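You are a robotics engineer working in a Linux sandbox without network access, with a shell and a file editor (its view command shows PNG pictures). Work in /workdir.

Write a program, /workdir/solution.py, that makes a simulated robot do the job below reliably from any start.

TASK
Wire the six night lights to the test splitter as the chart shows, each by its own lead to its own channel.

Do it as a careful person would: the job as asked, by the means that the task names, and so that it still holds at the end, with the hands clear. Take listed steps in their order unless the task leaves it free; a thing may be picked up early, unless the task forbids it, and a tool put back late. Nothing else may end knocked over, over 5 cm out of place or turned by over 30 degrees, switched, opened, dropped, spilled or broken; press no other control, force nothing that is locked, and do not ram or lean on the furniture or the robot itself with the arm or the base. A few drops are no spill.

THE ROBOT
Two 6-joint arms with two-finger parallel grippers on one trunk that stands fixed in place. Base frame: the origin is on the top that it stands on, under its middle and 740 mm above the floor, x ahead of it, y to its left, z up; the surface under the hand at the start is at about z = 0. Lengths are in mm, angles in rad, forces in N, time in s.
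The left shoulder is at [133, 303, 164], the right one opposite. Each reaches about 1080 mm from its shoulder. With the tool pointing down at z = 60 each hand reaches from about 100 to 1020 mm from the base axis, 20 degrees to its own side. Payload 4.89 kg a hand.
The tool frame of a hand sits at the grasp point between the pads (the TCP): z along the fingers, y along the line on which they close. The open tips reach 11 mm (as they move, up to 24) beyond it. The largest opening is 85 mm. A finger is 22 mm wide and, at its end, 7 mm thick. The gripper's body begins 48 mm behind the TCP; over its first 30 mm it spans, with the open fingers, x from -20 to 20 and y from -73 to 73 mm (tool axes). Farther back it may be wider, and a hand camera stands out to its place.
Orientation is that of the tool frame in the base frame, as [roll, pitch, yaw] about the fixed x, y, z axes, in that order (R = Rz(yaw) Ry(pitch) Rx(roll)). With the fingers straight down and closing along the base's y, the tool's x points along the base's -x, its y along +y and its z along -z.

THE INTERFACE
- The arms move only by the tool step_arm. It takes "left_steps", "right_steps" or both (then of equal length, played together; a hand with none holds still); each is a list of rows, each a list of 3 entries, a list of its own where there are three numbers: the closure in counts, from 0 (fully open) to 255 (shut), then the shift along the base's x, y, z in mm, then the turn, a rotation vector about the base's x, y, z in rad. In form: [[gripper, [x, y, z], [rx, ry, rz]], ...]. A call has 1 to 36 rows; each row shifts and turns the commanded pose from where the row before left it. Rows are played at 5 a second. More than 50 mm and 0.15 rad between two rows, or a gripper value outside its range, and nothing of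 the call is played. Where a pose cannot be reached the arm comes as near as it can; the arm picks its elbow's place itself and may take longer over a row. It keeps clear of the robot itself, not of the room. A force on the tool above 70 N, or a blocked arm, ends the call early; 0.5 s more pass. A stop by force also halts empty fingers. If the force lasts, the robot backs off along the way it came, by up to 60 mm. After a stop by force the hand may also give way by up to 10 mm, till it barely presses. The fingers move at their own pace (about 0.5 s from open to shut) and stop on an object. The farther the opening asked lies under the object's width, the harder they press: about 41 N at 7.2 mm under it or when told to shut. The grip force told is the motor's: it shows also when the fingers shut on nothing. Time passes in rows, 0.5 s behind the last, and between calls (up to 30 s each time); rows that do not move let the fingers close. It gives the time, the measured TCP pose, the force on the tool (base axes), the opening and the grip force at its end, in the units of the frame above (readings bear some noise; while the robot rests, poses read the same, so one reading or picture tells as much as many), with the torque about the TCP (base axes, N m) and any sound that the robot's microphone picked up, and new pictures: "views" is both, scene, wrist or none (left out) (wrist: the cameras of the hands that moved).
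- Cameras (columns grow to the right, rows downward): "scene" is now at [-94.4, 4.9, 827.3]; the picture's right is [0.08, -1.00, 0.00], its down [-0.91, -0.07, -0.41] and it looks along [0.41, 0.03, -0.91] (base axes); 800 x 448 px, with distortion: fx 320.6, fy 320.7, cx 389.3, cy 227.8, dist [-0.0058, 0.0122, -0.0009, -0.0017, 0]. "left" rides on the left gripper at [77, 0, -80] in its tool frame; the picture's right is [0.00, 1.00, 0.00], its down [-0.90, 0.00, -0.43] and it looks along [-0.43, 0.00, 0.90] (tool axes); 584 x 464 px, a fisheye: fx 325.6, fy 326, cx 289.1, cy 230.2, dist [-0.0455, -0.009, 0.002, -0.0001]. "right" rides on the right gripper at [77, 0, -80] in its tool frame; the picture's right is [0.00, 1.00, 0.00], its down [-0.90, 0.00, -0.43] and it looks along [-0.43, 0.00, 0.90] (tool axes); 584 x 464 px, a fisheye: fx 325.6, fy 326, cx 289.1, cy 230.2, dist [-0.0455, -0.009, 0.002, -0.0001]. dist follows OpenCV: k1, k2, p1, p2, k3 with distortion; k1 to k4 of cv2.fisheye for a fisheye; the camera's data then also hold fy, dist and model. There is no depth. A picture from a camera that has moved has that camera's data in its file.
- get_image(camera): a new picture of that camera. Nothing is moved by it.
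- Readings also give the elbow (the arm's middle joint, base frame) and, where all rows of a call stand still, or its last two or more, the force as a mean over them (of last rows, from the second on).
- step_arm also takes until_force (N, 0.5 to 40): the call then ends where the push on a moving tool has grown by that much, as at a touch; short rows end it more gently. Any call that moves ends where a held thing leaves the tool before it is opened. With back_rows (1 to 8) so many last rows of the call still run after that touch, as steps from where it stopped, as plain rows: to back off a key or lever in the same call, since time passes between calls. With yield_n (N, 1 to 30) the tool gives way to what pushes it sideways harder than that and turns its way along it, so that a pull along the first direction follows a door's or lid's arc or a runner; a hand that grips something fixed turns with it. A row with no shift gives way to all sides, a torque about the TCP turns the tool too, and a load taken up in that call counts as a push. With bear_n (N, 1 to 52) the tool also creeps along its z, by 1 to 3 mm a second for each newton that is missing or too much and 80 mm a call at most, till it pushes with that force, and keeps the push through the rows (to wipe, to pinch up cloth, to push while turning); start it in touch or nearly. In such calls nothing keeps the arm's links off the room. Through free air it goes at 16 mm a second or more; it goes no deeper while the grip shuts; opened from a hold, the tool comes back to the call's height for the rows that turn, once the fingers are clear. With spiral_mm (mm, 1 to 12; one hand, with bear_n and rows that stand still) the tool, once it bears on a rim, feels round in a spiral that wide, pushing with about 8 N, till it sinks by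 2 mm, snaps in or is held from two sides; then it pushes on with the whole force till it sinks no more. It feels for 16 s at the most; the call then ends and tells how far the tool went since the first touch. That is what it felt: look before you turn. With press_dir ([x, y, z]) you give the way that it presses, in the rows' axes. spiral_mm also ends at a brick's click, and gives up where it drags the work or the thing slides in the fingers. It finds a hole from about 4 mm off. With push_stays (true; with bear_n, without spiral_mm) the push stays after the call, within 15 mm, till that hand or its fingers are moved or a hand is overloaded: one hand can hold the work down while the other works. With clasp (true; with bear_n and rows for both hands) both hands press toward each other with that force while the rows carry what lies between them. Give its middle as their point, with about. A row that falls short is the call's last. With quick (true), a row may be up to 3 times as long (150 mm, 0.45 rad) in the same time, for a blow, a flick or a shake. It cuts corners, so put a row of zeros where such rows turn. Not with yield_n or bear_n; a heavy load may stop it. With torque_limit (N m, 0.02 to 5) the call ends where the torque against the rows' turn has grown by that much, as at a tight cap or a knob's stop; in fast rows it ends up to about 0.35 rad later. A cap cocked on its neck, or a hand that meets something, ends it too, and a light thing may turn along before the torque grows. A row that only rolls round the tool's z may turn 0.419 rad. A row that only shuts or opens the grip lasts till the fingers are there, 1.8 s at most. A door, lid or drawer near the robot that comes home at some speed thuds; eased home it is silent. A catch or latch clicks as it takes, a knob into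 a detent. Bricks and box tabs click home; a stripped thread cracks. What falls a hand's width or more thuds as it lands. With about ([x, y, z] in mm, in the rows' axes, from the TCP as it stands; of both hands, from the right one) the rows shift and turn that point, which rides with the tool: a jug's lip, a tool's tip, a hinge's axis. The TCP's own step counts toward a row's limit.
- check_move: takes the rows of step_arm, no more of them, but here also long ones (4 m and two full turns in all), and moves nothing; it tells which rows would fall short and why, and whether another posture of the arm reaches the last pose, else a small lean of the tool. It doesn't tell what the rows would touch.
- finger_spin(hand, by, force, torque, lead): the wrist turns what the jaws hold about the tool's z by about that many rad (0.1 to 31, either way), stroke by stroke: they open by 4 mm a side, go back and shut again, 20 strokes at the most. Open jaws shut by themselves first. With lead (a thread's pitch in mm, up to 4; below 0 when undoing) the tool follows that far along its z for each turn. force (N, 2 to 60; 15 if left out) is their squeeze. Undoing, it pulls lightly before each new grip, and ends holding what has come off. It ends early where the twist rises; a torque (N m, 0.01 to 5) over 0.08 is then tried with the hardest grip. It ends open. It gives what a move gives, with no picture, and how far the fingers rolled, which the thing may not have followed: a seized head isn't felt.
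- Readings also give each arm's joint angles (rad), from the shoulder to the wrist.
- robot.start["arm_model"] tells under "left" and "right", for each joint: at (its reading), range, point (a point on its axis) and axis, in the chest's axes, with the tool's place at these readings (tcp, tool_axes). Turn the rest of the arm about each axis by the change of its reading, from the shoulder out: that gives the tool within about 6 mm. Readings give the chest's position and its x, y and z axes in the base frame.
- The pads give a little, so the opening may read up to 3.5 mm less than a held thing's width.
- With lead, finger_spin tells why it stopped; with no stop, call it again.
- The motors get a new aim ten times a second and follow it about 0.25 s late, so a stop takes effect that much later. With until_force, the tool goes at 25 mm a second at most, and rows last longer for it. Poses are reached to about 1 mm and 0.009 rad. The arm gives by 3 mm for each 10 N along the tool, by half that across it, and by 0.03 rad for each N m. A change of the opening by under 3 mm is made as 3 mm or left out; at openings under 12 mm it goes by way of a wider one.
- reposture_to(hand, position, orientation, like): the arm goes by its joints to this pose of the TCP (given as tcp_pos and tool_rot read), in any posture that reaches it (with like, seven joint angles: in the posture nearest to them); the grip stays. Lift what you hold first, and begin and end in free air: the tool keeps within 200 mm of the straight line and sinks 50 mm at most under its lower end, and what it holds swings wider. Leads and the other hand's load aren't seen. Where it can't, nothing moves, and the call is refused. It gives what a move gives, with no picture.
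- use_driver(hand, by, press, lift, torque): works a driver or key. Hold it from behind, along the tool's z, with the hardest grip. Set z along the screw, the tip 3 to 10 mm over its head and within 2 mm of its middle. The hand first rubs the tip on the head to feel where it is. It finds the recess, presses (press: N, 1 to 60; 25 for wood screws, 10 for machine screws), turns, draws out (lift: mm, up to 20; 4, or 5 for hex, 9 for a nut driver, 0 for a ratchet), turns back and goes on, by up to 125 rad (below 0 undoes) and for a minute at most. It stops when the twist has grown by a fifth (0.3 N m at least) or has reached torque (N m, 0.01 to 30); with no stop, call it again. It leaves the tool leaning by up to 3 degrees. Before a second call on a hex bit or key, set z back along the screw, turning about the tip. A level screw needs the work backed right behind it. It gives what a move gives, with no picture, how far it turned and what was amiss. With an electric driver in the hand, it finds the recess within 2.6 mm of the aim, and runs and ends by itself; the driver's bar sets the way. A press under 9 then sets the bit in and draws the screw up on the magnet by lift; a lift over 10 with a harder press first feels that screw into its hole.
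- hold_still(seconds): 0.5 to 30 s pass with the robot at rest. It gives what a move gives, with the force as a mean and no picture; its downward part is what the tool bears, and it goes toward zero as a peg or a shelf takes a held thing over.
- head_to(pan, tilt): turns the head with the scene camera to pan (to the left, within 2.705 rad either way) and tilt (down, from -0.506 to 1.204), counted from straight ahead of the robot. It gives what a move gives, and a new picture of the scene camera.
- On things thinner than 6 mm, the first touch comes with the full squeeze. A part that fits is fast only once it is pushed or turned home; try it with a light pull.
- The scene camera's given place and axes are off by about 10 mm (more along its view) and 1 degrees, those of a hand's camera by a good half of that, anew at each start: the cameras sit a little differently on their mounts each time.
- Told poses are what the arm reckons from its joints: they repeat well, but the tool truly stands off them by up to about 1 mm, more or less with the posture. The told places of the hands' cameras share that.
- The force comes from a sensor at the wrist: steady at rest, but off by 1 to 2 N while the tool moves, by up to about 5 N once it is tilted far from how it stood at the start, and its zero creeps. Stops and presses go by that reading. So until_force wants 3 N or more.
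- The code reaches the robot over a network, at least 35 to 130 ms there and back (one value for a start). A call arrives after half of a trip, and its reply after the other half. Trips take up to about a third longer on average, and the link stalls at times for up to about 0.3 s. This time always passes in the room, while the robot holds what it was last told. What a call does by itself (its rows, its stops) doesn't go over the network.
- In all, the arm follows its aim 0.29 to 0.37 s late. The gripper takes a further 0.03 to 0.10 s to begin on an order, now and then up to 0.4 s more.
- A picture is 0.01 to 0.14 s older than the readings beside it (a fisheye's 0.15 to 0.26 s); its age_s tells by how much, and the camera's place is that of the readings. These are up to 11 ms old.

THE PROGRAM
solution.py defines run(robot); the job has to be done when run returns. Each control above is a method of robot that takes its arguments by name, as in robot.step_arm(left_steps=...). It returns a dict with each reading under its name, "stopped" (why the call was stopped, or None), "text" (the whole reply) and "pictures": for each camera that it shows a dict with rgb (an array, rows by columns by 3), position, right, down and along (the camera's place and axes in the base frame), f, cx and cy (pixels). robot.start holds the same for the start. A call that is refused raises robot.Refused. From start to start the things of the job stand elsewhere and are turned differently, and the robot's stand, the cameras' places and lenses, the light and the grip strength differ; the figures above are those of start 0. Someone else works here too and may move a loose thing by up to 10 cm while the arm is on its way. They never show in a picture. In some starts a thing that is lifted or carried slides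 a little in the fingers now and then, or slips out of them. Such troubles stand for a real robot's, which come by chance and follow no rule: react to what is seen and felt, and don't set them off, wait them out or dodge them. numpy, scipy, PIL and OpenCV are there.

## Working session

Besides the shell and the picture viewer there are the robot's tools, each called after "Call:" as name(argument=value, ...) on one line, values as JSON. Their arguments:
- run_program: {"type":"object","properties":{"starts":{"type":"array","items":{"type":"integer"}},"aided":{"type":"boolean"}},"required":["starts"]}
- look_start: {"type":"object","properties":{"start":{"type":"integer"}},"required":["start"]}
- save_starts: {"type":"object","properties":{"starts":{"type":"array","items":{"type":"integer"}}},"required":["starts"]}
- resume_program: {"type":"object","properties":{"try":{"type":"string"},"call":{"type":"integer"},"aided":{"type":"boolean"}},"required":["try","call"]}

Start 0 reads:
clock: 0.0
left_tcp_pos: [375.8, 460.3, 268.1]
left_tool_rot: [3.141, 0.0, -3.141]
left_ft_force: [0.0, 0.0, 0.0]
left_wrist_torque: [0.0, 0.0, 0.0]
left_width: 85.3
left_grasp_force: 0.0
left_joint angles: [-0.562, -0.496, 0.0, 2.138, 1.642, 1.571, -0.56]
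left_elbow: [-106.9, 306.9, 538.0]
right_tcp_pos: [473.7, 32.2, 300.9]
right_tool_rot: [3.141, 0.0, 3.141]
right_ft_force: [0.0, 0.0, 0.0]
right_wrist_torque: [0.0, 0.0, 0.0]
right_width: 85.3
right_grasp_force: 0.0
right_joint angles: [0.609, 0.255, 0.0, 1.398, 1.653, 1.571, 0.609]
right_elbow: [143.9, -353.0, 575.0]
chest position: [-0.1, 0.1, 164.0]
chest axes: [[1.0, 0.0, 0.0], [0.0, 1.0, 0.0], [0.0, 0.0, 1.0]]
head pan, tilt: [0.075, 1.15]
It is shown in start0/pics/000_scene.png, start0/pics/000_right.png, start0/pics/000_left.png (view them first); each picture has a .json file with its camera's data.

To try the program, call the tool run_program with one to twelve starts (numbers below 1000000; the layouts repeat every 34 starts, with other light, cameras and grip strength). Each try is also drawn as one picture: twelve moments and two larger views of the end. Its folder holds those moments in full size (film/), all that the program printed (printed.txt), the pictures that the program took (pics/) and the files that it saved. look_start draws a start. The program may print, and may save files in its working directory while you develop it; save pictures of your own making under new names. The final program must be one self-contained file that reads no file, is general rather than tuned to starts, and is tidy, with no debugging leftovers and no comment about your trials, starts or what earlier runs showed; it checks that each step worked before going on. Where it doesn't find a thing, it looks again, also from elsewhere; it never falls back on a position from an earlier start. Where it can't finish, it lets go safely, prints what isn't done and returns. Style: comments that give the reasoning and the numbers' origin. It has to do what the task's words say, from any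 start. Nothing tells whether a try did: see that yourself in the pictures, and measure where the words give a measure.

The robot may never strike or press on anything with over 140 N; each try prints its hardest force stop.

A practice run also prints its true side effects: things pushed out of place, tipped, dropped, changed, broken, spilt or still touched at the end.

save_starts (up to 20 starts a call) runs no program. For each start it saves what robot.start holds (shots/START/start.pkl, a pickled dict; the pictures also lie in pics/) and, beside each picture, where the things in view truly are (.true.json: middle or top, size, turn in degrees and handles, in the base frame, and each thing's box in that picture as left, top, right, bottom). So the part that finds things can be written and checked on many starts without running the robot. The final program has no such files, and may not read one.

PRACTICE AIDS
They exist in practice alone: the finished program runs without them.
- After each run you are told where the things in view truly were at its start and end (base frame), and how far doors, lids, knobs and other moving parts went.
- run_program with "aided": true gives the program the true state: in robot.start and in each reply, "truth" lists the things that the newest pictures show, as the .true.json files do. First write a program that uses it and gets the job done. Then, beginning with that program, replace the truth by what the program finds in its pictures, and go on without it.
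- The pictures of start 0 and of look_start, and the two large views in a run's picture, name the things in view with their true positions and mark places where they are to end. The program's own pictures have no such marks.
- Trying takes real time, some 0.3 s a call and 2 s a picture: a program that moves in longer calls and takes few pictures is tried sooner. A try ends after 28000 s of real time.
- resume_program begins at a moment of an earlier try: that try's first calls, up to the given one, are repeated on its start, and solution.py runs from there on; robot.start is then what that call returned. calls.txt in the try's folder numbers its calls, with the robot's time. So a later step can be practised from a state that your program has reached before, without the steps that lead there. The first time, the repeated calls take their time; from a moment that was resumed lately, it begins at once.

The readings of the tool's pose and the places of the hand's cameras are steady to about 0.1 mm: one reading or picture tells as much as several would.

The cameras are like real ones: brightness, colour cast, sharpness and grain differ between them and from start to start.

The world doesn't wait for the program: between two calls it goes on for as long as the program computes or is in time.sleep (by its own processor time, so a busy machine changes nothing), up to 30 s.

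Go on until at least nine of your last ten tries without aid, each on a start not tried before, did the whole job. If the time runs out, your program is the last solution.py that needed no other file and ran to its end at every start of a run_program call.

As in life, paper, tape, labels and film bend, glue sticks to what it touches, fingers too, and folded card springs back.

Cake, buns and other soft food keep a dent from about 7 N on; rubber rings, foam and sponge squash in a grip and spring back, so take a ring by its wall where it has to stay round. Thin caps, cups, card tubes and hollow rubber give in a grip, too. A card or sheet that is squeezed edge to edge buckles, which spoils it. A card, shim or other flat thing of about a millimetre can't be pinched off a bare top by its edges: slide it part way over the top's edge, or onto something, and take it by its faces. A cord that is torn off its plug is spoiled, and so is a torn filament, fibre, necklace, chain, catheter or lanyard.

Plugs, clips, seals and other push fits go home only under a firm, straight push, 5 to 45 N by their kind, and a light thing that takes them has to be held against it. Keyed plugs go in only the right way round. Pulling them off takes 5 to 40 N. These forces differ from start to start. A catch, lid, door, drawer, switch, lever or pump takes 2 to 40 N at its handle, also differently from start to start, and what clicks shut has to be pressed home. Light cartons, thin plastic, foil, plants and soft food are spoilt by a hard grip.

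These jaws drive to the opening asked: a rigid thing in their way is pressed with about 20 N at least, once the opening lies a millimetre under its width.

```bash
cd /workdir; ls -laR . | head -50; for f in start0/pics/*.json; do echo $f; cat $f; echo; done; nproc; free -g; python3 -c "import numpy, scipy, cv2, PIL; print(numpy.__version__, scipy.__version__, cv2.__version__, PIL.__version__)"; pip list 2>/dev/null | head -50
```

```text
.:
total 16
drwxr-xr-x  4 agent agent 4096 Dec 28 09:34 .
drwxr-xr-x 22 root  root  4096 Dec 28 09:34 ..
drwxr-xr-x  2 agent agent 4096 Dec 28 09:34 pics
drwxr-xr-x  3 agent agent 4096 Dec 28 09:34 start0

./pics:
total 8
drwxr-xr-x 2 agent agent 4096 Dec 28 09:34 .
drwxr-xr-x 4 agent agent 4096 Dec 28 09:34 ..

./start0:
total 12
drwxr-xr-x 3 agent agent 4096 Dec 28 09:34 .
drwxr-xr-x 4 agent agent 4096 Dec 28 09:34 ..
drwxr-xr-x 2 agent agent 4096 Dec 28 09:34 pics

./start0/pics:
total 1316
drwxr-xr-x 2 agent agent   4096 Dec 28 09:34 .
drwxr-xr-x 3 agent agent   4096 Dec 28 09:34 ..
-rw-r--r-- 1 agent agent    270 Jan  1  1970 000_left.json
-rw-r--r-- 1 agent agent 399966 Jan  1  1970 000_left.png
-rw-r--r-- 1 agent agent    268 Jan  1  1970 000_right.json
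-rw-r--r-- 1 agent agent 400546 Jan  1  1970 000_right.png
-rw-r--r-- 1 agent agent    272 Jan  1  1970 000_scene.json
-rw-r--r-- 1 agent agent 523191 Jan  1  1970 000_scene.png
start0/pics/000_left.json
{"position": [298.6, 460.9, 346.7], "right": [-0.0016, 1.0, -0.0009], "down": [0.9034, 0.0018, 0.4289], "along": [0.4289, -0.0001, -0.9034], "f": 325.6, "cx": 289.1, "cy": 230.2, "fy": 326.0, "dist": [-0.0455, -0.009, 0.002, -0.0001], "model": "fisheye", "age_s": 0.226}
start0/pics/000_right.json
{"position": [396.3, 32.3, 380.9], "right": [-0.0013, 1.0, -0.0004], "down": [0.9032, 0.0014, 0.4294], "along": [0.4294, 0.0001, -0.9032], "f": 325.6, "cx": 289.1, "cy": 230.2, "fy": 326.0, "dist": [-0.0455, -0.009, 0.002, -0.0001], "model": "fisheye", "age_s": 0.166}
start0/pics/000_scene.json
{"position": [-94.4, 4.9, 827.3], "right": [0.0752, -0.9972, 0.0], "down": [-0.9099, -0.0686, -0.409], "along": [0.4079, 0.0308, -0.9125], "f": 320.6, "cx": 389.3, "cy": 227.8, "fy": 320.7, "dist": [-0.0058, 0.0122, -0.0009, -0.0017, 0], "model": "radial", "age_s": 0.016}
2
               total        used        free      shared  buff/cache   available
Mem:               3           0           3           0           0           3
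Swap:              0           0           0
2.3.5 1.16.1 4.12.0 12.3.0
```

View /workdir/start0/pics/000_scene.png

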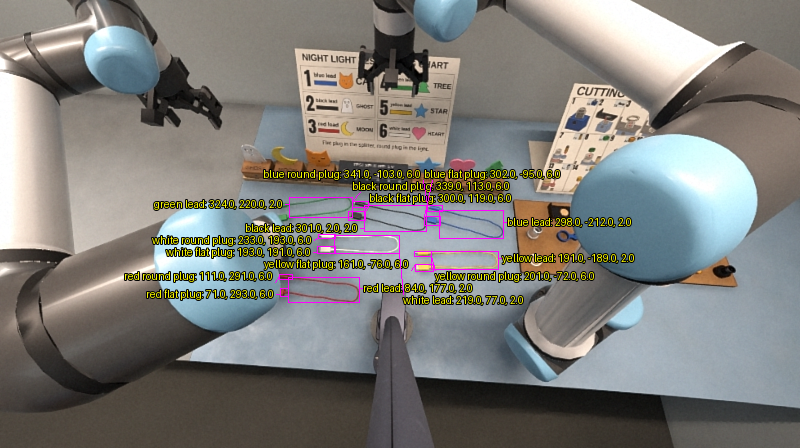

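View /workdir/start0/pics/000_right.png

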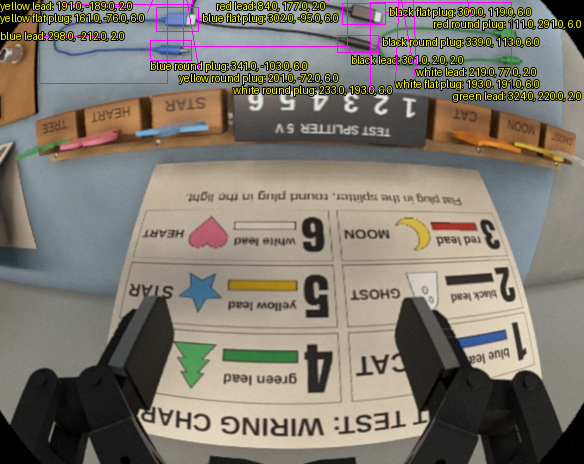

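View /workdir/start0/pics/000_left.png

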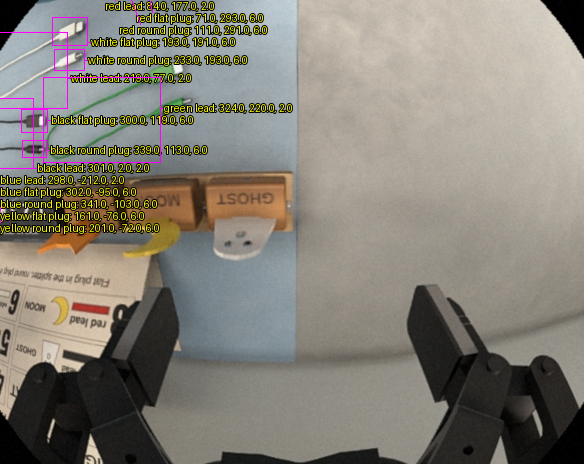

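Call:
save_starts(starts=[0,1,2,3,4,5,6,7,8,9,10,11,12,13,14,15,16,17,18,19])

```text
shots/0: start.pkl, pics/000_scene.true.json, pics/000_right.true.json, pics/000_left.true.json
shots/1: start.pkl, pics/000_scene.true.json, pics/000_right.true.json, pics/000_left.true.json
shots/2: start.pkl, pics/000_scene.true.json, pics/000_right.true.json, pics/000_left.true.json
shots/3: start.pkl, pics/000_scene.true.json, pics/000_right.true.json, pics/000_left.true.json
shots/4: start.pkl, pics/000_scene.true.json, pics/000_right.true.json, pics/000_left.true.json
shots/5: start.pkl, pics/000_scene.true.json, pics/000_right.true.json, pics/000_left.true.json
shots/6: start.pkl, pics/000_scene.true.json, pics/000_right.true.json, pics/000_left.true.json
shots/7: start.pkl, pics/000_scene.true.json, pics/000_right.true.json, pics/000_left.true.json
shots/8: start.pkl, pics/000_scene.true.json, pics/000_right.true.json, pics/000_left.true.json
shots/9: start.pkl, pics/000_scene.true.json, pics/000_right.true.json, pics/000_left.true.json
shots/10: start.pkl, pics/000_scene.true.json, pics/000_right.true.json, pics/000_left.true.json
shots/11: start.pkl, pics/000_scene.true.json, pics/000_right.true.json, pics/000_left.true.json
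shots/12: start.pkl, pics/000_scene.true.json, pics/000_right.true.json, pics/000_left.true.json
shots/13: start.pkl, pics/000_scene.true.json, pics/000_right.true.json, pics/000_left.true.json
shots/14: start.pkl, pics/000_scene.true.json, pics/000_right.true.json, pics/000_left.true.json
shots/15: start.pkl, pics/000_scene.true.json, pics/000_right.true.json, pics/000_left.true.json
shots/16: start.pkl, pics/000_scene.true.json, pics/000_right.true.json, pics/000_left.true.json
shots/17: start.pkl, pics/000_scene.true.json, pics/000_right.true.json, pics/000_left.true.json
shots/18: start.pkl, pics/000_scene.true.json, pics/000_right.true.json, pics/000_left.true.json
shots/19: start.pkl, pics/000_scene.true.json, pics/000_right.true.json, pics/000_left.true.json
```

```bash
cd /workdir; ls -R shots/0; cat shots/0/pics/000_scene.true.json; echo; cat shots/0/pics/000_left.true.json; python3 -c "
import pickle
s=pickle.load(open('shots/0/start.pkl','rb'))
for k,v in s.items():
    if k=='pictures':
        for c,p in v.items(): print(c,{a:(b if a!='rgb' else b.shape) for a,b in p.items()})
    else: print(k,repr(v))
"
```

```text
shots/0:
pics
start.pkl

shots/0/pics:
000_left.json
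000_left.png
000_left.true.json
000_right.json
000_right.png
000_right.true.json
000_scene.json
000_scene.png
000_scene.true.json
{"time_s": 0.0, "things": [{"name": "black lead", "centre": [301.0, 2.0, 2.0], "corners": [[273.0, -70.0, 2.0], [303.0, -75.0, 2.0], [336.0, 92.0, 6.0], [296.0, 98.0, 6.0]], "top_z": 6.0, "box": [364, 205, 426, 231]}, {"name": "black flat plug", "centre": [300.0, 119.0, 6.0], "size": [17.0, 11.0, 46.0], "yaw": 171.0, "tilt": 90, "foot_top_z": [0.0, 11.0], "box": [348, 211, 365, 220]}, {"name": "black round plug", "centre": [339.0, 113.0, 6.0], "size": [12.0, 12.0, 46.0], "yaw": 171.0, "tilt": 90, "foot_top_z": [0.0, 12.0], "box": [352, 201, 368, 207]}, {"name": "red lead", "centre": [84.0, 177.0, 2.0], "corners": [[63.0, 96.0, 2.0], [93.0, 95.0, 2.0], [109.0, 269.0, 6.0], [70.0, 272.0, 6.0]], "top_z": 6.0, "box": [288, 277, 359, 302]}, {"name": "red flat plug", "centre": [71.0, 293.0, 6.0], "size": [17.0, 11.0, 46.0], "yaw": 176.0, "tilt": 90, "foot_top_z": [0.0, 11.0], "box": [280, 288, 288, 296]}, {"name": "red round plug", "centre": [111.0, 291.0, 6.0], "size": [12.0, 12.0, 46.0], "yaw": 176.0, "tilt": 90, "foot_top_z": [0.0, 12.0], "box": [279, 274, 292, 279]}, {"name": "blue lead", "centre": [298.0, -212.0, 2.0], "corners": [[267.0, -288.0, 2.0], [291.0, -294.0, 2.0], [337.0, -124.0, 6.0], [298.0, -116.0, 5.0]], "top_z": 6.0, "box": [439, 210, 503, 238]}, {"name": "blue flat plug", "centre": [302.0, -95.0, 6.0], "size": [17.0, 11.0, 46.0], "yaw": 169.0, "tilt": 91, "foot_top_z": [0.0, 11.0], "box": [424, 216, 440, 225]}, {"name": "blue round plug", "centre": [341.0, -103.0, 6.0], "size": [12.0, 12.0, 46.0], "yaw": 168.0, "tilt": 90, "foot_top_z": [0.0, 12.0], "box": [427, 205, 442, 211]}, {"name": "yellow lead", "centre": [191.0, -189.0,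 2.0], "corners": [[163.0, -96.0, 6.0], [178.0, -269.0, 2.0], [211.0, -267.0, 2.0], [203.0, -93.0, 6.0]], "top_z": 6.0, "box": [431, 251, 498, 269]}, {"name": "yellow flat plug", "centre": [161.0, -76.0, 6.0], "size": [17.0, 11.0, 46.0], "yaw": -175.0, "tilt": 90, "foot_top_z": [0.0, 11.0], "box": [415, 264, 433, 271]}, {"name": "yellow round plug", "centre": [201.0, -72.0, 6.0], "size": [12.0, 12.0, 46.0], "yaw": -175.0, "tilt": 90, "foot_top_z": [0.0, 12.0], "box": [414, 251, 431, 256]}, {"name": "white lead", "centre": [219.0, 77.0, 2.0], "corners": [[194.0, 170.0, 6.0], [208.0, 0.0, 2.0], [239.0, 2.0, 2.0], [234.0, 172.0, 6.0]], "top_z": 6.0, "box": [334, 235, 399, 253]}, {"name": "white flat plug", "centre": [193.0, 191.0, 6.0], "size": [17.0, 11.0, 46.0], "yaw": -177.0, "tilt": 90, "foot_top_z": [0.0, 11.0], "box": [317, 246, 335, 253]}, {"name": "white round plug", "centre": [233.0, 193.0, 6.0], "size": [12.0, 12.0, 46.0], "yaw": -177.0, "tilt": 90, "foot_top_z": [0.0, 12.0], "box": [318, 234, 335, 238]}, {"name": "green lead", "centre": [324.0, 220.0, 2.0], "corners": [[283.0, 307.0, 6.0], [327.0, 142.0, 2.0], [356.0, 149.0, 2.0], [322.0, 316.0, 6.0]], "top_z": 6.0, "box": [289, 197, 352, 217]}]}
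{"time_s": 0.0, "things": [{"name": "black lead", "centre": [301.0, 2.0, 2.0], "corners": [[273.0, -70.0, 2.0], [303.0, -75.0, 2.0], [336.0, 92.0, 6.0], [296.0, 98.0, 6.0]], "top_z": 6.0, "box": [-34, 98, 33, 168]}, {"name": "black flat plug", "centre": [300.0, 119.0, 6.0], "size": [17.0, 11.0, 46.0], "yaw": 171.0, "tilt": 90, "foot_top_z": [0.0, 11.0], "box": [21, 109, 47, 132]}, {"name": "black round plug", "centre": [339.0, 113.0, 6.0], "size": [12.0, 12.0, 46.0], "yaw": 171.0, "tilt": 90, "foot_top_z": [0.0, 12.0], "box": [22, 140, 46, 157]}, {"name": "red lead", "centre": [84.0, 177.0, 2.0], "corners": [[63.0, 96.0, 2.0], [93.0, 95.0, 2.0], [109.0, 269.0, 6.0], [70.0, 272.0, 6.0]], "top_z": 6.0, "box": [105, -43, 125, -34]}, {"name": "red flat plug", "centre": [71.0, 293.0, 6.0], "size": [17.0, 11.0, 46.0], "yaw": 176.0, "tilt": 90, "foot_top_z": [0.0, 11.0], "box": [136, -79, 168, -61]}, {"name": "red round plug", "centre": [111.0, 291.0, 6.0], "size": [12.0, 12.0, 46.0], "yaw": 176.0, "tilt": 90, "foot_top_z": [0.0, 12.0], "box": [119, -57, 161, -35]}, {"name": "blue lead", "centre": [298.0, -212.0, 2.0], "corners": [[267.0, -288.0, 2.0], [291.0, -294.0, 2.0], [337.0, -124.0, 6.0], [298.0, -116.0, 5.0]], "top_z": 6.0, "box": [-51, 137, -32, 174]}, {"name": "blue flat plug", "centre": [302.0, -95.0, 6.0], "size": [17.0, 11.0, 46.0], "yaw": 169.0, "tilt": 91, "foot_top_z": [0.0, 11.0], "box": [-39, 138, -24, 156]}, {"name": "blue round plug", "centre": [341.0, -103.0, 6.0], "size": [12.0, 12.0, 46.0], "yaw": 168.0, "tilt": 90, "foot_top_z": [0.0, 12.0], "box": [-38, 162, -24, 176]}, {"name": "yellow lead", "centre": [191.0, -189.0, 2.0], "corners": [[163.0, -96.0, 6.0], [178.0, -269.0, 2.0], [211.0, -267.0, 2.0], [203.0, -93.0, 6.0]], "top_z": 6.0}, {"name": "yellow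 flat plug", "centre": [161.0, -76.0, 6.0], "size": [17.0, 11.0, 46.0], "yaw": -175.0, "tilt": 90, "foot_top_z": [0.0, 11.0], "box": [-28, 59, -21, 73]}, {"name": "yellow round plug", "centre": [201.0, -72.0, 6.0], "size": [12.0, 12.0, 46.0], "yaw": -175.0, "tilt": 90, "foot_top_z": [0.0, 12.0], "box": [-36, 81, -22, 98]}, {"name": "white lead", "centre": [219.0, 77.0, 2.0], "corners": [[194.0, 170.0, 6.0], [208.0, 0.0, 2.0], [239.0, 2.0, 2.0], [234.0, 172.0, 6.0]], "top_z": 6.0, "box": [-18, 32, 67, 108]}, {"name": "white flat plug", "centre": [193.0, 191.0, 6.0], "size": [17.0, 11.0, 46.0], "yaw": -177.0, "tilt": 90, "foot_top_z": [0.0, 11.0], "box": [52, 17, 87, 45]}, {"name": "white round plug", "centre": [233.0, 193.0, 6.0], "size": [12.0, 12.0, 46.0], "yaw": -177.0, "tilt": 90, "foot_top_z": [0.0, 12.0], "box": [54, 49, 84, 70]}, {"name": "green lead", "centre": [324.0, 220.0, 2.0], "corners": [[283.0, 307.0, 6.0], [327.0, 142.0, 2.0], [356.0, 149.0, 2.0], [322.0, 316.0, 6.0]], "top_z": 6.0, "box": [43, 77, 160, 162]}]}stopped None
text 'clock: 0.0\nleft_tcp_pos: [375.8, 460.3, 268.1]\nleft_tool_rot: [3.141, 0.0, -3.141]\nleft_ft_force: [0.0, 0.0, 0.0]\nleft_wrist_torque: [0.0, 0.0, 0.0]\nleft_width: 85.3\nleft_grasp_force: 0.0\nleft_joint angles: [-0.562, -0.496, 0.0, 2.138, 1.642, 1.571, -0.56]\nleft_elbow: [-106.9, 306.9, 538.0]\nright_tcp_pos: [473.7, 32.2, 300.9]\nright_tool_rot: [3.141, 0.0, 3.141]\nright_ft_force: [0.0, 0.0, 0.0]\nright_wrist_torque: [0.0, 0.0, 0.0]\nright_width: 85.3\nright_grasp_force: 0.0\nright_joint angles: [0.609, 0.255, 0.0, 1.398, 1.653, 1.571, 0.609]\nright_elbow: [143.9, -353.0, 575.0]\nchest position: [-0.1, 0.1, 164.0]\nchest axes: [[1.0, 0.0, 0.0], [0.0, 1.0, 0.0], [0.0, 0.0, 1.0]]\nhead pan, tilt: [0.075, 1.15]'
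clock 0.0
left_tcp_pos [375.8, 460.3, 268.1]
left_tool_rot [3.141, 0.0, -3.141]
left_ft_force [0.0, 0.0, 0.0]
left_wrist_torque [0.0, 0.0, 0.0]
left_width 85.3
left_grasp_force 0.0
left_joint angles [-0.562, -0.496, 0.0, 2.138, 1.642, 1.571, -0.56]
left_elbow [-106.9, 306.9, 538.0]
right_tcp_pos [473.7, 32.2, 300.9]
right_tool_rot [3.141, 0.0, 3.141]
right_ft_force [0.0, 0.0, 0.0]
right_wrist_torque [0.0, 0.0, 0.0]
right_width 85.3
right_grasp_force 0.0
right_joint angles [0.609, 0.255, 0.0, 1.398, 1.653, 1.571, 0.609]
right_elbow [143.9, -353.0, 575.0]
chest position [-0.1, 0.1, 164.0]
chest axes [[1.0, 0.0, 0.0], [0.0, 1.0, 0.0], [0.0, 0.0, 1.0]]
head pan, tilt [0.075, 1.15]
scene {'position': array([-94.4,   4.9, 827.3]), 'right': array([ 0.0752, -0.9972,  0.    ]), 'down': array([-0.9099, -0.0686, -0.409 ]), 'along': array([ 0.4079,  0.0308, -0.9125]), 'f': 320.6, 'cx': 389.3, 'cy': 227.8, 'fy': 320.7, 'dist': array([-0.0058,  0.0122, -0.0009, -0.0017,  0.    ]), 'model': 'radial', 'age_s': 0.016, 'rgb': (448, 800, 3)}
right {'position': array([396.3,  32.3, 380.9]), 'right': array([-1.3e-03,  1.0e+00, -4.0e-04]), 'down': array([0.9032, 0.0014, 0.4294]), 'along': array([ 4.294e-01,  1.000e-04, -9.032e-01]), 'f': 325.6, 'cx': 289.1, 'cy': 230.2, 'fy': 326.0, 'dist': array([-0.0455, -0.009 ,  0.002 , -0.0001]), 'model': 'fisheye', 'age_s': 0.166, 'rgb': (464, 584, 3)}
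left {'position': array([298.6, 460.9, 346.7]), 'right': array([-1.6e-03,  1.0e+00, -9.0e-04]), 'down': array([0.9034, 0.0018, 0.4289]), 'along': array([ 4.289e-01, -1.000e-04, -9.034e-01]), 'f': 325.6, 'cx': 289.1, 'cy': 230.2, 'fy': 326.0, 'dist': array([-0.0455, -0.009 ,  0.002 , -0.0001]), 'model': 'fisheye', 'age_s': 0.226, 'rgb': (464, 584, 3)}
arm_model {'left': {'at': [-0.5613, -0.49515, 0.0, 2.13733, 1.64148, 1.57097, -0.56095], 'range': [[-2.96706, 2.96706], [-1.65806, 1.95477], [0.0, 0.0], [0.03491, 2.86234], [-1.15192, 4.76475], [-2.96706, 2.96706], [-3.05433, 3.05433]], 'point': [[60.0, 420.0, 0.0], [133.5, 303.2, 0.0], [133.5, 303.2, 0.0], [-107.2, 306.6, 374.0], [223.8, 514.7, 346.0], [291.4, 407.2, 346.0], [376.0, 460.4, 246.0]], 'axis': [[0.0, 0.0, -1.0], [-0.5323, 0.8466, 0.0], [0.0, 0.0, 0.0], [-0.5323, 0.8466, 0.0], [0.5323, -0.8466, 0.0], [0.8466, 0.5323, -0.0006], [0.0006, 0.0002, 1.0]], 'slides': [False, False, False, False, False, False, False], 'tcp': [375.9, 460.4, 103.9], 'tool_axes': [[-1.0, -0.0002, 0.0006], [-0.0002, 1.0, -0.0002], [-0.0006, -0.0002, -1.0]]}, 'right': {'at': [0.60947, 0.25517, 0.0, 1.39801, 1.65335, 1.57062, 0.60947], 'range': [[-2.96706, 2.96706], [-1.65806, 1.95477], [0.0, 0.0], [0.03491, 2.86234], [-1.15192, 4.76475], [-2.96706, 2.96706], [-3.05433, 3.05433]], 'point': [[60.0, -420.0, 0.0], [-19.0, -306.9, 0.0], [-19.0, -306.9, 0.0], [143.9, -352.9, 411.3], [464.2, -129.2, 379.0], [391.5, -25.1, 379.0], [473.5, 32.2, 279.1]], 'axis': [[0.0, 0.0, 1.0], [-0.5725, 0.8199, 0.0], [0.0, 0.0, 0.0], [-0.5725, 0.8199, 0.0], [0.5725, -0.8199, 0.0], [-0.8199, -0.5725, -0.0002], [0.0001, 0.0003, -1.0]], 'slides': [False, False, False, False, False, False, False], 'tcp': [473.6, 32.2, 137.0], 'tool_axes': [[-1.0, 0.0, -0.0001], [0.0,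 1.0, 0.0003], [0.0001, 0.0003, -1.0]]}}
```

Call:
save_starts(starts=[20,21,22,23,24,25,26,27,28,29,30,31,32,33])

```text
shots/20: start.pkl, pics/000_scene.true.json, pics/000_right.true.json, pics/000_left.true.json
shots/21: start.pkl, pics/000_scene.true.json, pics/000_right.true.json, pics/000_left.true.json
shots/22: start.pkl, pics/000_scene.true.json, pics/000_right.true.json, pics/000_left.true.json
shots/23: start.pkl, pics/000_scene.true.json, pics/000_right.true.json, pics/000_left.true.json
shots/24: start.pkl, pics/000_scene.true.json, pics/000_right.true.json, pics/000_left.true.json
shots/25: start.pkl, pics/000_scene.true.json, pics/000_right.true.json, pics/000_left.true.json
shots/26: start.pkl, pics/000_scene.true.json, pics/000_right.true.json, pics/000_left.true.json
shots/27: start.pkl, pics/000_scene.true.json, pics/000_right.true.json, pics/000_left.true.json
shots/28: start.pkl, pics/000_scene.true.json, pics/000_right.true.json, pics/000_left.true.json
shots/29: start.pkl, pics/000_scene.true.json, pics/000_right.true.json, pics/000_left.true.json
shots/30: start.pkl, pics/000_scene.true.json, pics/000_right.true.json, pics/000_left.true.json
shots/31: start.pkl, pics/000_scene.true.json, pics/000_right.true.json, pics/000_left.true.json
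shots/32: start.pkl, pics/000_scene.true.json, pics/000_right.true.json, pics/000_left.true.json
shots/33: start.pkl, pics/000_scene.true.json, pics/000_right.true.json, pics/000_left.true.json
```

```bash
cd /workdir; mkdir -p v tools; cat > tools/mont.py <<'E'
import sys,cv2,numpy as np
def mont(ims,cols,scale=1.0):
    ims=[cv2.imread(i) if isinstance(i,str) else i for i in ims]
    if scale!=1: ims=[cv2.resize(i,None,fx=scale,fy=scale,interpolation=cv2.INTER_AREA if scale<1 else cv2.INTER_CUBIC) for i in ims]
    h=max(i.shape[0] for i in ims);w=max(i.shape[1] for i in ims)
    rows=(len(ims)+cols-1)//cols
    o=np.zeros((h*rows,w*cols,3),np.uint8)
    for k,i in enumerate(ims):
        r,c=divmod(k,cols);o[r*h:r*h+i.shape[0],c*w:c*w+i.shape[1]]=i
    return o
if __name__=='__main__':
    cv2.imwrite(sys.argv[1],mont(sys.argv[4:],int(sys.argv[2]),float(sys.argv[3])))
E
python3 tools/mont.py v/a.png 2 1 shots/{0,1,2,3,4,5}/pics/000_scene.png; python3 tools/mont.py v/b.png 4 0.6 shots/{6,7,8,9,10,11,12,13,14,15,16,17,18,19,20,21}/pics/000_scene.png
```

```text
(no output)
```

View /workdir/v/a.png

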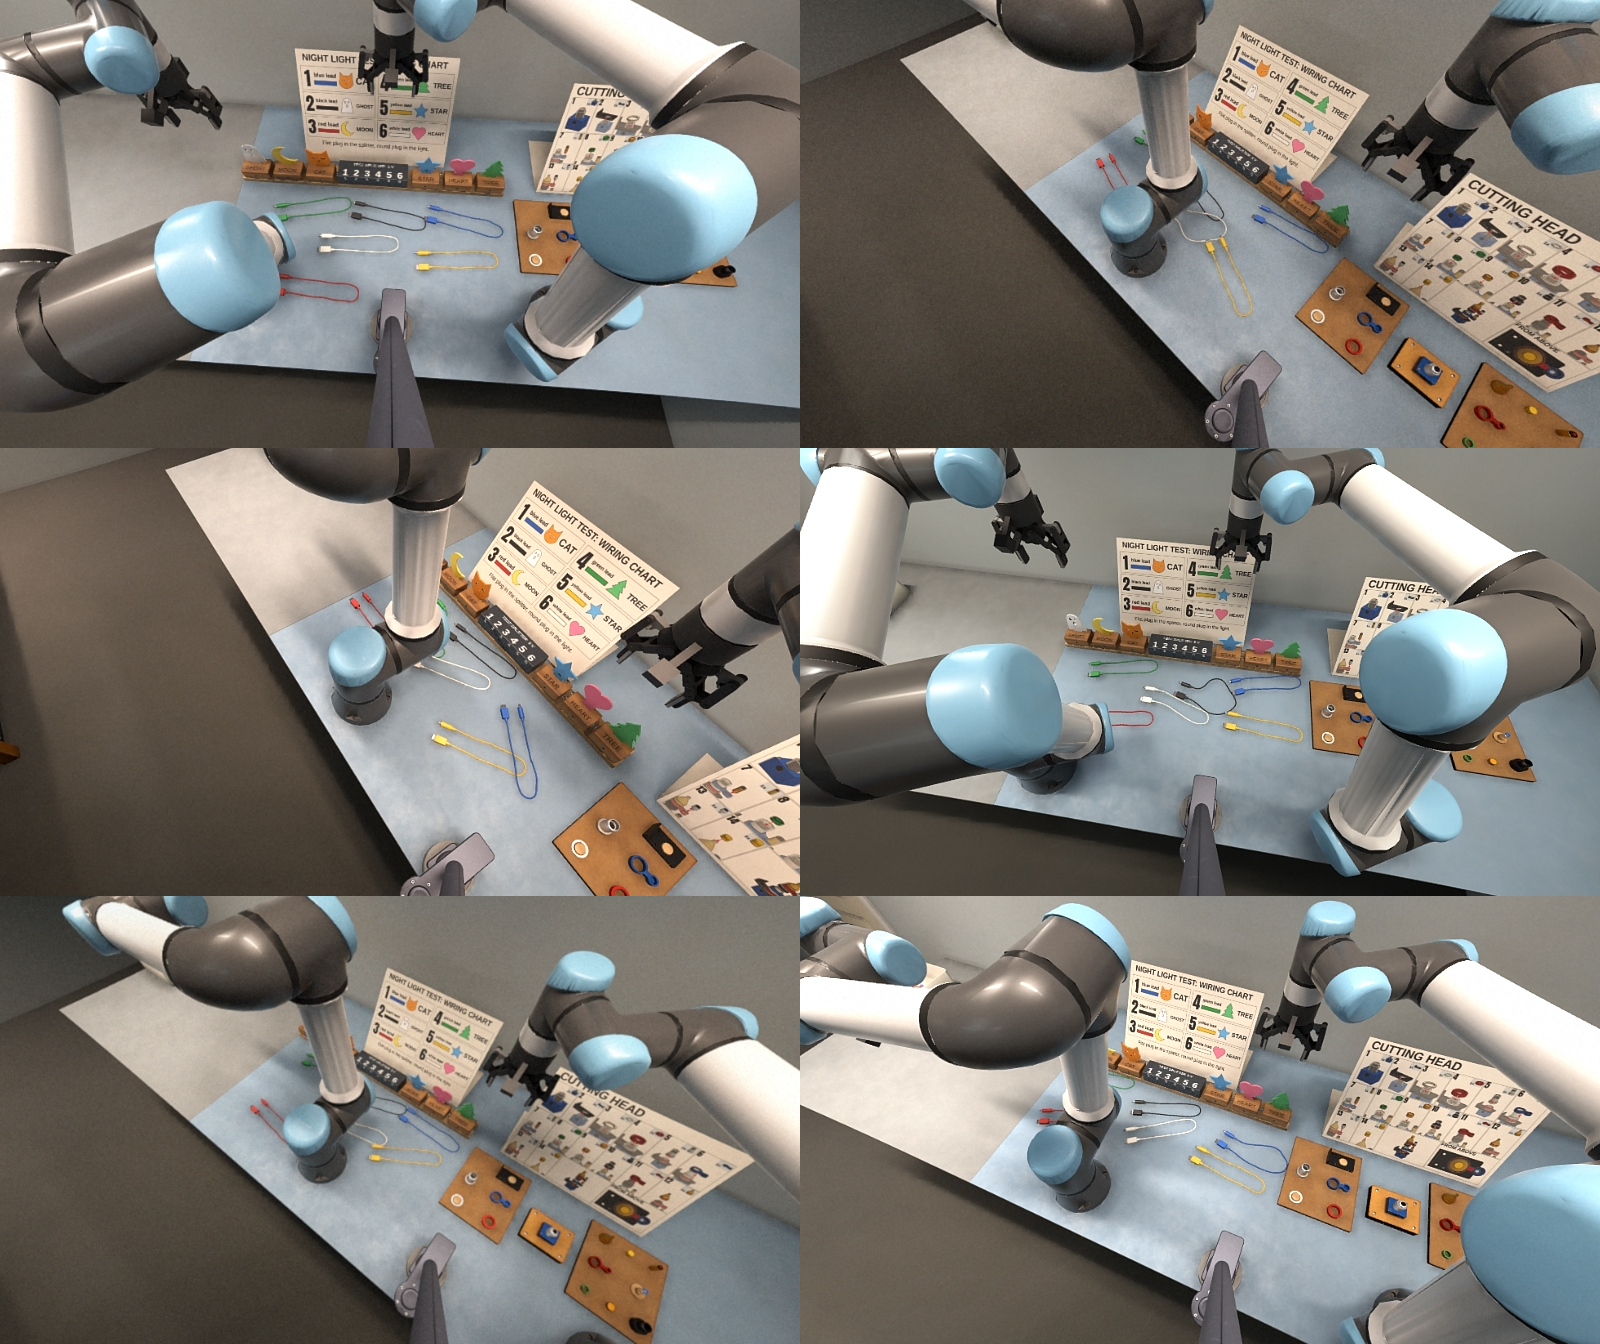

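View /workdir/v/b.png

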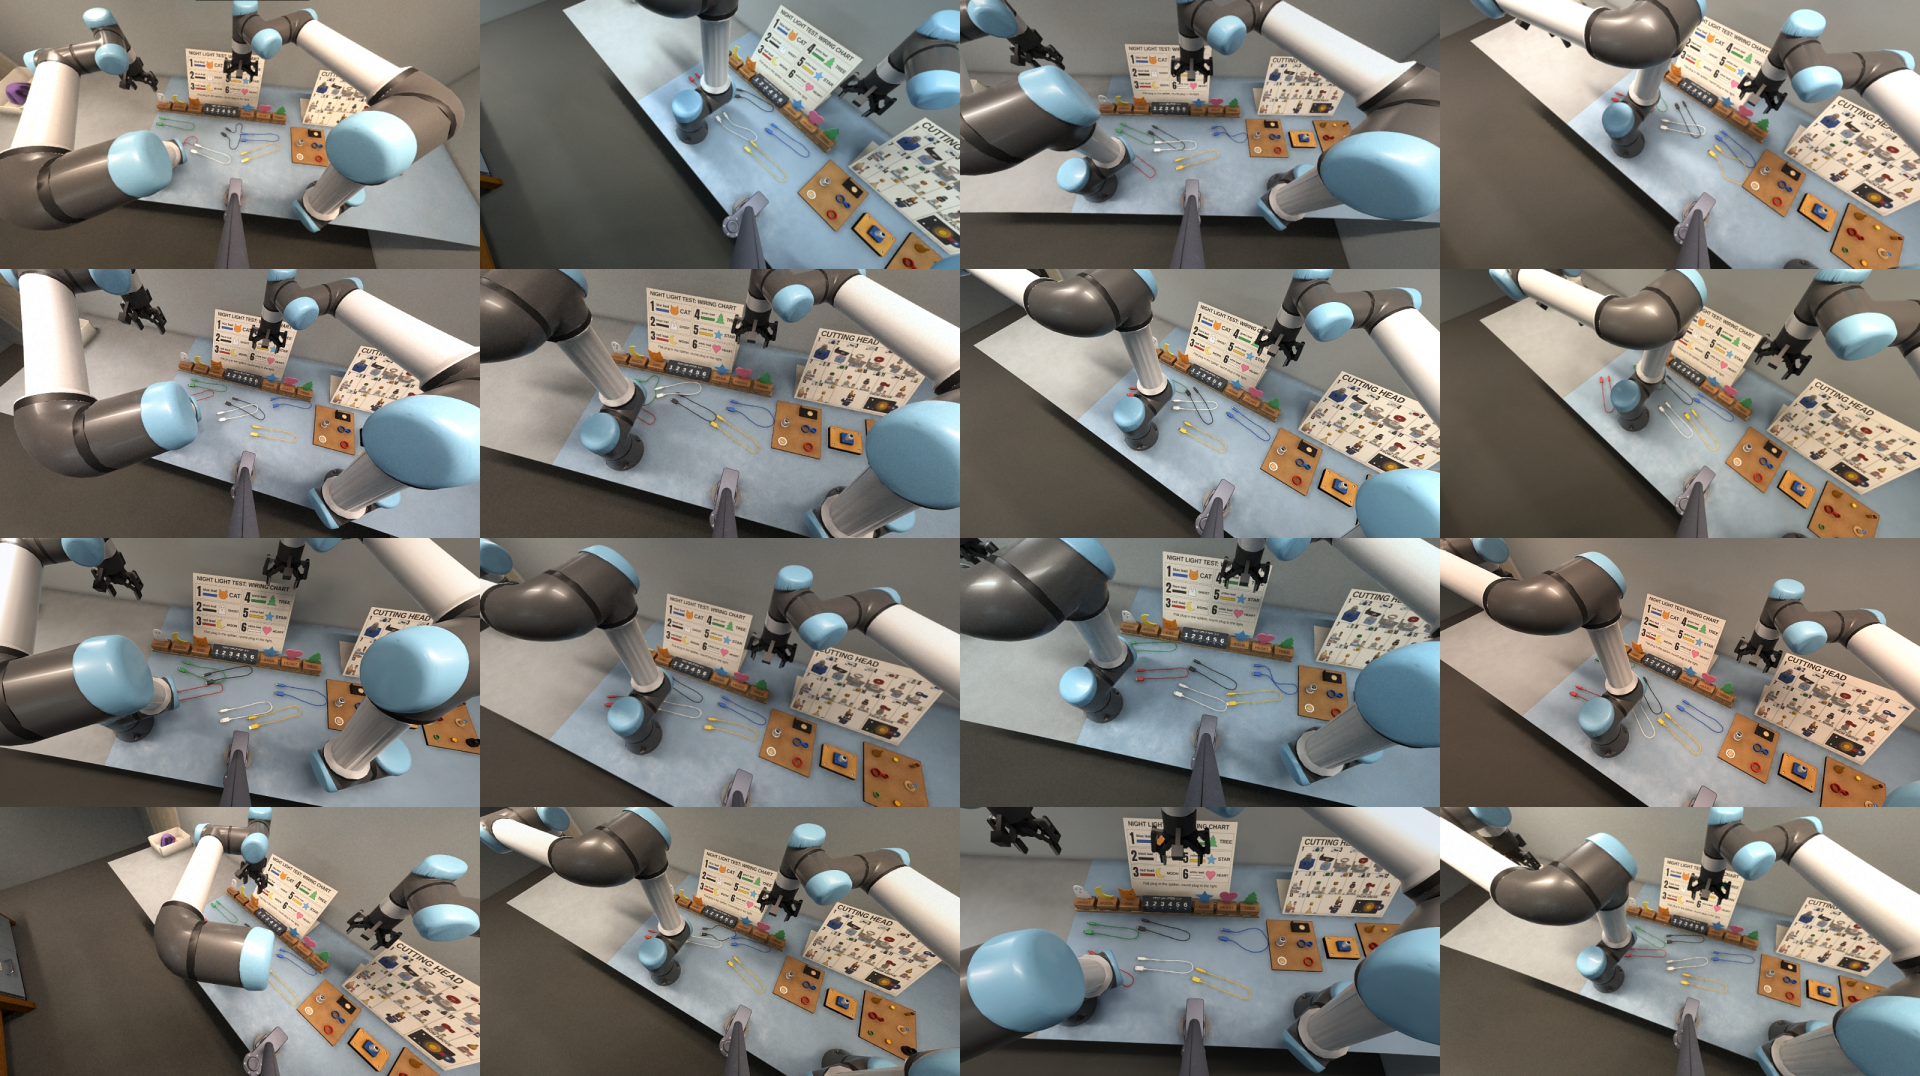

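```bash
cd /workdir; cat > tools/tab.py <<'E'
import json,pickle,numpy as np
import cv2
names=set()
ims=[]
col=dict(black=(0,0,0),red=(0,0,255),blue=(255,0,0),yellow=(0,200,220),white=(255,255,255),green=(0,160,0))
for s in range(34):
    T={}
    for c in ['scene','left','right']:
        for t in json.load(open(f'shots/{s}/pics/000_{c}.true.json'))['things']:
            T[t['name']]=t;names.add(t['name'])
    st=pickle.load(open(f'shots/{s}/start.pkl','rb'))
    print(s,st['left_tcp_pos'],st['left_tool_rot'],st['right_tcp_pos'],st['right_tool_rot'],st['head pan, tilt'],st['chest position'],st['pictures']['scene']['position'],st['arm_model']['left']['point'][0],st['arm_model']['right']['point'][0])
    im=np.full((300,480,3),170,np.uint8)
    P=lambda p:(int(240-p[1]*.5),int(270-p[0]*.5))
    for n,t in T.items():
        c=col.get(n.split()[0],(255,0,255))
        if 'corners' in t: cv2.polylines(im,[np.array([P(p) for p in t['corners']])],True,c,1)
        elif 'plug' in n:
            a=np.radians(t['yaw']+90);d=np.array([np.cos(a),np.sin(a),0])*23;p=np.array(t['centre'])
            cv2.line(im,P(p-d),P(p+d),c,7 if 'flat' in n else 3)
    cv2.circle(im,P([60,420]),38,(90,90,90),2);cv2.circle(im,P([60,-420]),38,(90,90,90),2);cv2.circle(im,P([0,0]),4,(90,90,90),2)
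    cv2.putText(im,str(s),(5,20),0,.7,(0,0,0),2);cv2.rectangle(im,(0,0),(479,299),(0,0,0))
    ims.append(im)
print(names)
from mont import mont
cv2.imwrite('v/a.png',mont(ims[:16],4));cv2.imwrite('v/b.png',mont(ims[16:],4))
E
python3 tools/tab.py
```

```text
0 [375.8, 460.3, 268.1] [3.141, 0.0, -3.141] [473.7, 32.2, 300.9] [3.141, 0.0, 3.141] [0.075, 1.15] [-0.1, 0.1, 164.0] [-94.4   4.9 827.3] [60.0, 420.0, 0.0] [60.0, -420.0, 0.0]
1 [207.6, 919.7, 296.9] [-3.141, 0.0, -3.142] [384.5, 53.9, 363.0] [-3.142, 0.0, 3.141] [0.778, 1.063] [-0.0, 0.1, 164.1] [-108.    51.2  833.3] [60.0, 420.0, 0.0] [60.0, -420.0, 0.0]
2 [207.1, 920.3, 280.6] [-3.141, 0.0, 3.142] [383.7, 60.8, 336.4] [3.14, 0.002, -3.14] [0.988, 1.098] [0.1, 0.3, 164.1] [-121.3   58.5  830.8] [60.0, 420.0, 0.0] [60.0, -420.0, 0.0]
3 [439.1, 436.3, 362.4] [-3.14, 0.0, -3.142] [561.6, -9.1, 303.1] [3.141, 0.003, -3.141] [0.143, 1.049] [-0.0, 0.0, 164.0] [-86.7  10.6 834.4] [60.0, 420.0, 0.0] [60.0, -420.0, 0.0]
4 [206.7, 925.0, 293.8] [3.142, 0.002, 3.142] [382.9, 65.6, 302.8] [-3.141, 0.0, 3.142] [0.656, 1.049] [-0.0, -0.1, 164.0] [-101.3   45.1  834.4] [60.0, 420.0, 0.0] [60.0, -420.0, 0.0]
5 [169.4, 810.0, 274.6] [-3.142, 0.0, -3.141] [473.7, 32.5, 282.6] [3.141, 0.0, 3.142] [0.424, 1.038] [0.0, -0.1, 163.9] [-91.7  30.8 835.2] [60.0, 420.0, 0.0] [60.0, -420.0, 0.0]
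6 [389.0, 452.3, 267.7] [3.141, 0.0, -3.142] [473.3, 33.0, 296.1] [3.141, 0.0, -3.14] [0.129, 1.086] [-0.2, 0.0, 164.0] [-89.5   9.1 831.6] [60.0, 420.0, 0.0] [60.0, -420.0, 0.0]
7 [207.2, 923.0, 330.8] [-3.142, 0.0, 3.141] [473.9, 25.6, 272.9] [-3.141, 0.0, -3.14] [0.866, 1.162] [-0.1, -0.1, 163.9] [-118.1   49.2  826.5] [60.0, 420.0, 0.0] [60.0, -420.0, 0.0]
8 [458.3, 573.8, 319.7] [-3.142, 0.0, 3.14] [388.6, 8.5, 341.1] [3.141, 0.0, 3.141] [0.031, 1.11] [0.0, -0.0, 163.9] [-90.9   2.1 830. ] [60.0, 420.0, 0.0] [60.0, -420.0, 0.0]
9 [141.1, 786.8, 307.1] [-3.14, 0.0, -3.138] [382.9, 66.4, 274.1] [-3.142, 0.0, -3.141] [0.674, 1.115] [0.0, 0.0, 164.0] [-106.4   42.8  829.6] [60.0, 420.0, 0.0] [60.0, -420.0, 0.0]
10 [368.8, 482.1, 360.7] [-3.141, 0.002, -3.142] [473.0, 43.2, 279.1] [-3.141, 0.0, -3.14] [0.284, 1.108] [0.1, 0.1, 164.0] [-93.6  19.4 830. ] [60.0, 420.0, 0.0] [60.0, -420.0, 0.0]
11 [207.5, 913.8, 344.6] [-3.141, -0.002, -3.14] [474.1, 26.5, 279.0] [3.14, -0.002, 3.14] [0.258, 1.079] [0.0, -0.0, 164.1] [-90.7  18.3 832.2] [60.0, 420.0, 0.0] [60.0, -420.0, 0.0]
12 [206.8, 922.1, 363.5] [3.138, 0.0, -3.14] [467.8, 81.3, 330.8] [3.141, 0.0, 3.142] [0.572, 1.058] [0.1, 0.0, 163.9] [-97.6  40.2 832.3] [60.0, 420.0, 0.0] [60.0, -420.0, 0.0]
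13 [150.4, 792.9, 310.2] [-3.14, 0.0, -3.142] [386.1, 43.5, 371.0] [3.14, -0.002, -3.14] [0.709, 1.084] [0.1, -0.1, 164.0] [-105.8   46.4  831.9] [60.0, 420.0, 0.0] [60.0, -420.0, 0.0]
14 [426.1, 468.8, 308.1] [-3.142, 0.0, -3.141] [557.8, -61.9, 325.3] [3.141, 0.0, 3.141] [0.15, 1.087] [-0.1, 0.1, 164.1] [-89.8  10.6 831.6] [60.0, 420.0, 0.0] [60.0, -420.0, 0.0]
15 [207.1, 917.6, 328.7] [-3.141, 0.0, -3.142] [385.7, 50.4, 300.5] [3.138, 0.0, -3.14] [0.401, 0.953] [-0.0, -0.2, 164.1] [-85.2  31.7 841.8] [60.0, 420.0, 0.0] [60.0, -420.0, 0.0]
16 [340.6, 746.2, 348.2] [3.14, -0.003, 3.141] [473.9, -25.2, 297.4] [3.141, 0.0, 3.141] [0.194, 1.143] [0.0, 0.0, 164.2] [-94.8  12.8 827.8] [60.0, 420.0, 0.0] [60.0, -420.0, 0.0]
17 [206.6, 924.3, 349.5] [3.141, 0.0, -3.141] [472.7, 42.6, 280.9] [3.142, 0.002, 3.142] [0.538, 0.92] [0.0, 0.1, 164.2] [-88.2  42.8 844.6] [60.0, 420.0, 0.0] [60.0, -420.0, 0.0]
18 [361.6, 501.5, 302.8] [3.142, 0.002, -3.141] [473.2, 37.0, 298.8] [-3.142, 0.0, -3.14] [0.874, 1.005] [0.1, 0.1, 164.0] [-110.3   59.4  837.7] [60.0, 420.0, 0.0] [60.0, -420.0, 0.0]
19 [207.0, 915.0, 319.6] [3.141, 0.002, -3.14] [384.9, 55.7, 314.3] [3.142, 0.0, -3.141] [0.524, 1.059] [-0.1, -0.0, 164.0] [-96.7  36.6 833.6] [60.0, 420.0, 0.0] [60.0, -420.0, 0.0]
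20 [411.3, 444.0, 360.0] [3.14, 0.0, 3.138] [385.3, 50.5, 364.3] [-3.141, 0.0, -3.142] [0.035, 1.124] [-0.1, 0.0, 164.0] [-92.1   2.3 829. ] [60.0, 420.0, 0.0] [60.0, -420.0, 0.0]
21 [286.3, 764.0, 364.8] [-3.141, 0.0, -3.141] [383.6, 61.5, 347.1] [3.141, 0.0, -3.141] [0.318, 1.059] [0.1, -0.1, 164.1] [-90.5  22.8 833.5] [60.0, 420.0, 0.0] [60.0, -420.0, 0.0]
22 [208.2, 914.1, 372.8] [3.141, 0.0, -3.141] [469.5, 68.0, 283.2] [-3.142, 0.0, -3.142] [0.552, 1.042] [0.1, -0.2, 163.9] [-96.4  39.  834.9] [60.0, 420.0, 0.0] [60.0, -420.0, 0.0]
23 [173.9, 814.7, 314.7] [3.141, 0.0, 3.141] [473.9, 25.2, 313.8] [3.142, 0.0, -3.141] [0.553, 1.026] [-0.0, -0.0, 163.9] [-95.4  39.8 836.1] [60.0, 420.0, 0.0] [60.0, -420.0, 0.0]
24 [473.0, 617.1, 278.1] [-3.141, 0.0, -3.141] [388.7, -0.6, 367.7] [-3.14, 0.0, -3.141] [-0.01, 1.079] [0.1, -0.0, 163.9] [-8.830e+01 -8.000e-01  8.323e+02] [60.0, 420.0, 0.0] [60.0, -420.0, 0.0]
25 [165.0, 804.5, 375.7] [3.14, 0.0, 3.142] [471.6, 51.6, 281.7] [3.142, 0.001, -3.14] [0.496, 1.045] [0.0, 0.0, 164.1] [-94.6  35.5 834.6] [60.0, 420.0, 0.0] [60.0, -420.0, 0.0]
26 [497.4, 482.0, 371.6] [3.141, 0.0, -3.141] [388.4, 14.2, 357.7] [3.141, 0.0, 3.142] [-0.089, 1.164] [0.0, -0.0, 163.9] [-95.7  -5.7 826.4] [60.0, 420.0, 0.0] [60.0, -420.0, 0.0]
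27 [577.8, 547.8, 344.1] [-3.142, 0.0, -3.141] [560.8, -18.0, 314.9] [3.141, 0.0, 3.141] [0.052, 1.112] [-0.0, 0.1, 164.1] [-85.5   4.  818.7] [60.0, 420.0, 0.0] [60.0, -420.0, 0.0]
28 [289.1, 766.2, 290.0] [3.141, 0.0, -3.14] [382.1, 69.0, 280.5] [-3.141, 0.0, -3.141] [0.899, 1.026] [-0.1, 0.0, 164.0] [-112.7   59.3  836. ] [60.0, 420.0, 0.0] [60.0, -420.0, 0.0]
29 [207.5, 916.0, 306.9] [-3.14, 0.0, 3.141] [385.9, 44.5, 329.7] [3.141, 0.0, -3.141] [0.696, 1.007] [-0.1, -0.0, 164.0] [-100.7   49.5  837.5] [60.0, 420.0, 0.0] [60.0, -420.0, 0.0]
30 [319.8, 775.9, 285.8] [-3.141, 0.0, 3.141] [388.2, 20.9, 359.3] [3.141, 0.0, 3.141] [-0.065, 1.091] [-0.1, 0.1, 164.0] [-89.5  -4.5 831.4] [60.0, 420.0, 0.0] [60.0, -420.0, 0.0]
31 [303.9, 774.3, 348.6] [-3.141, 0.0, 3.14] [386.5, 28.4, 334.7] [3.14, -0.002, -3.142] [0.264, 1.096] [0.0, -0.1, 163.9] [-92.1  18.3 830.9] [60.0, 420.0, 0.0] [60.0, -420.0, 0.0]
32 [206.2, 928.7, 281.1] [-3.141, -0.001, 3.14] [465.8, 89.4, 326.3] [-3.142, 0.0, 3.142] [1.002, 1.028] [-0.1, 0.2, 164.2] [-119.3   63.8  835.9] [60.0, 420.0, 0.0] [60.0, -420.0, 0.0]
33 [381.1, 489.6, 353.3] [3.142, 0.0, -3.141] [470.5, 63.1, 269.3] [3.141, 0.0, 3.141] [0.302, 1.112] [-0.1, -0.2, 164.1] [-94.2  20.5 829.8] [60.0, 420.0, 0.0] [60.0, -420.0, 0.0]
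{'red flat plug', 'white round plug', 'white lead', 'yellow flat plug', 'blue round plug', 'black round plug', 'blue lead', 'green lead', 'red lead', 'black flat plug', 'yellow lead', 'yellow round plug', 'red round plug', 'black lead', 'white flat plug', 'blue flat plug'}
```

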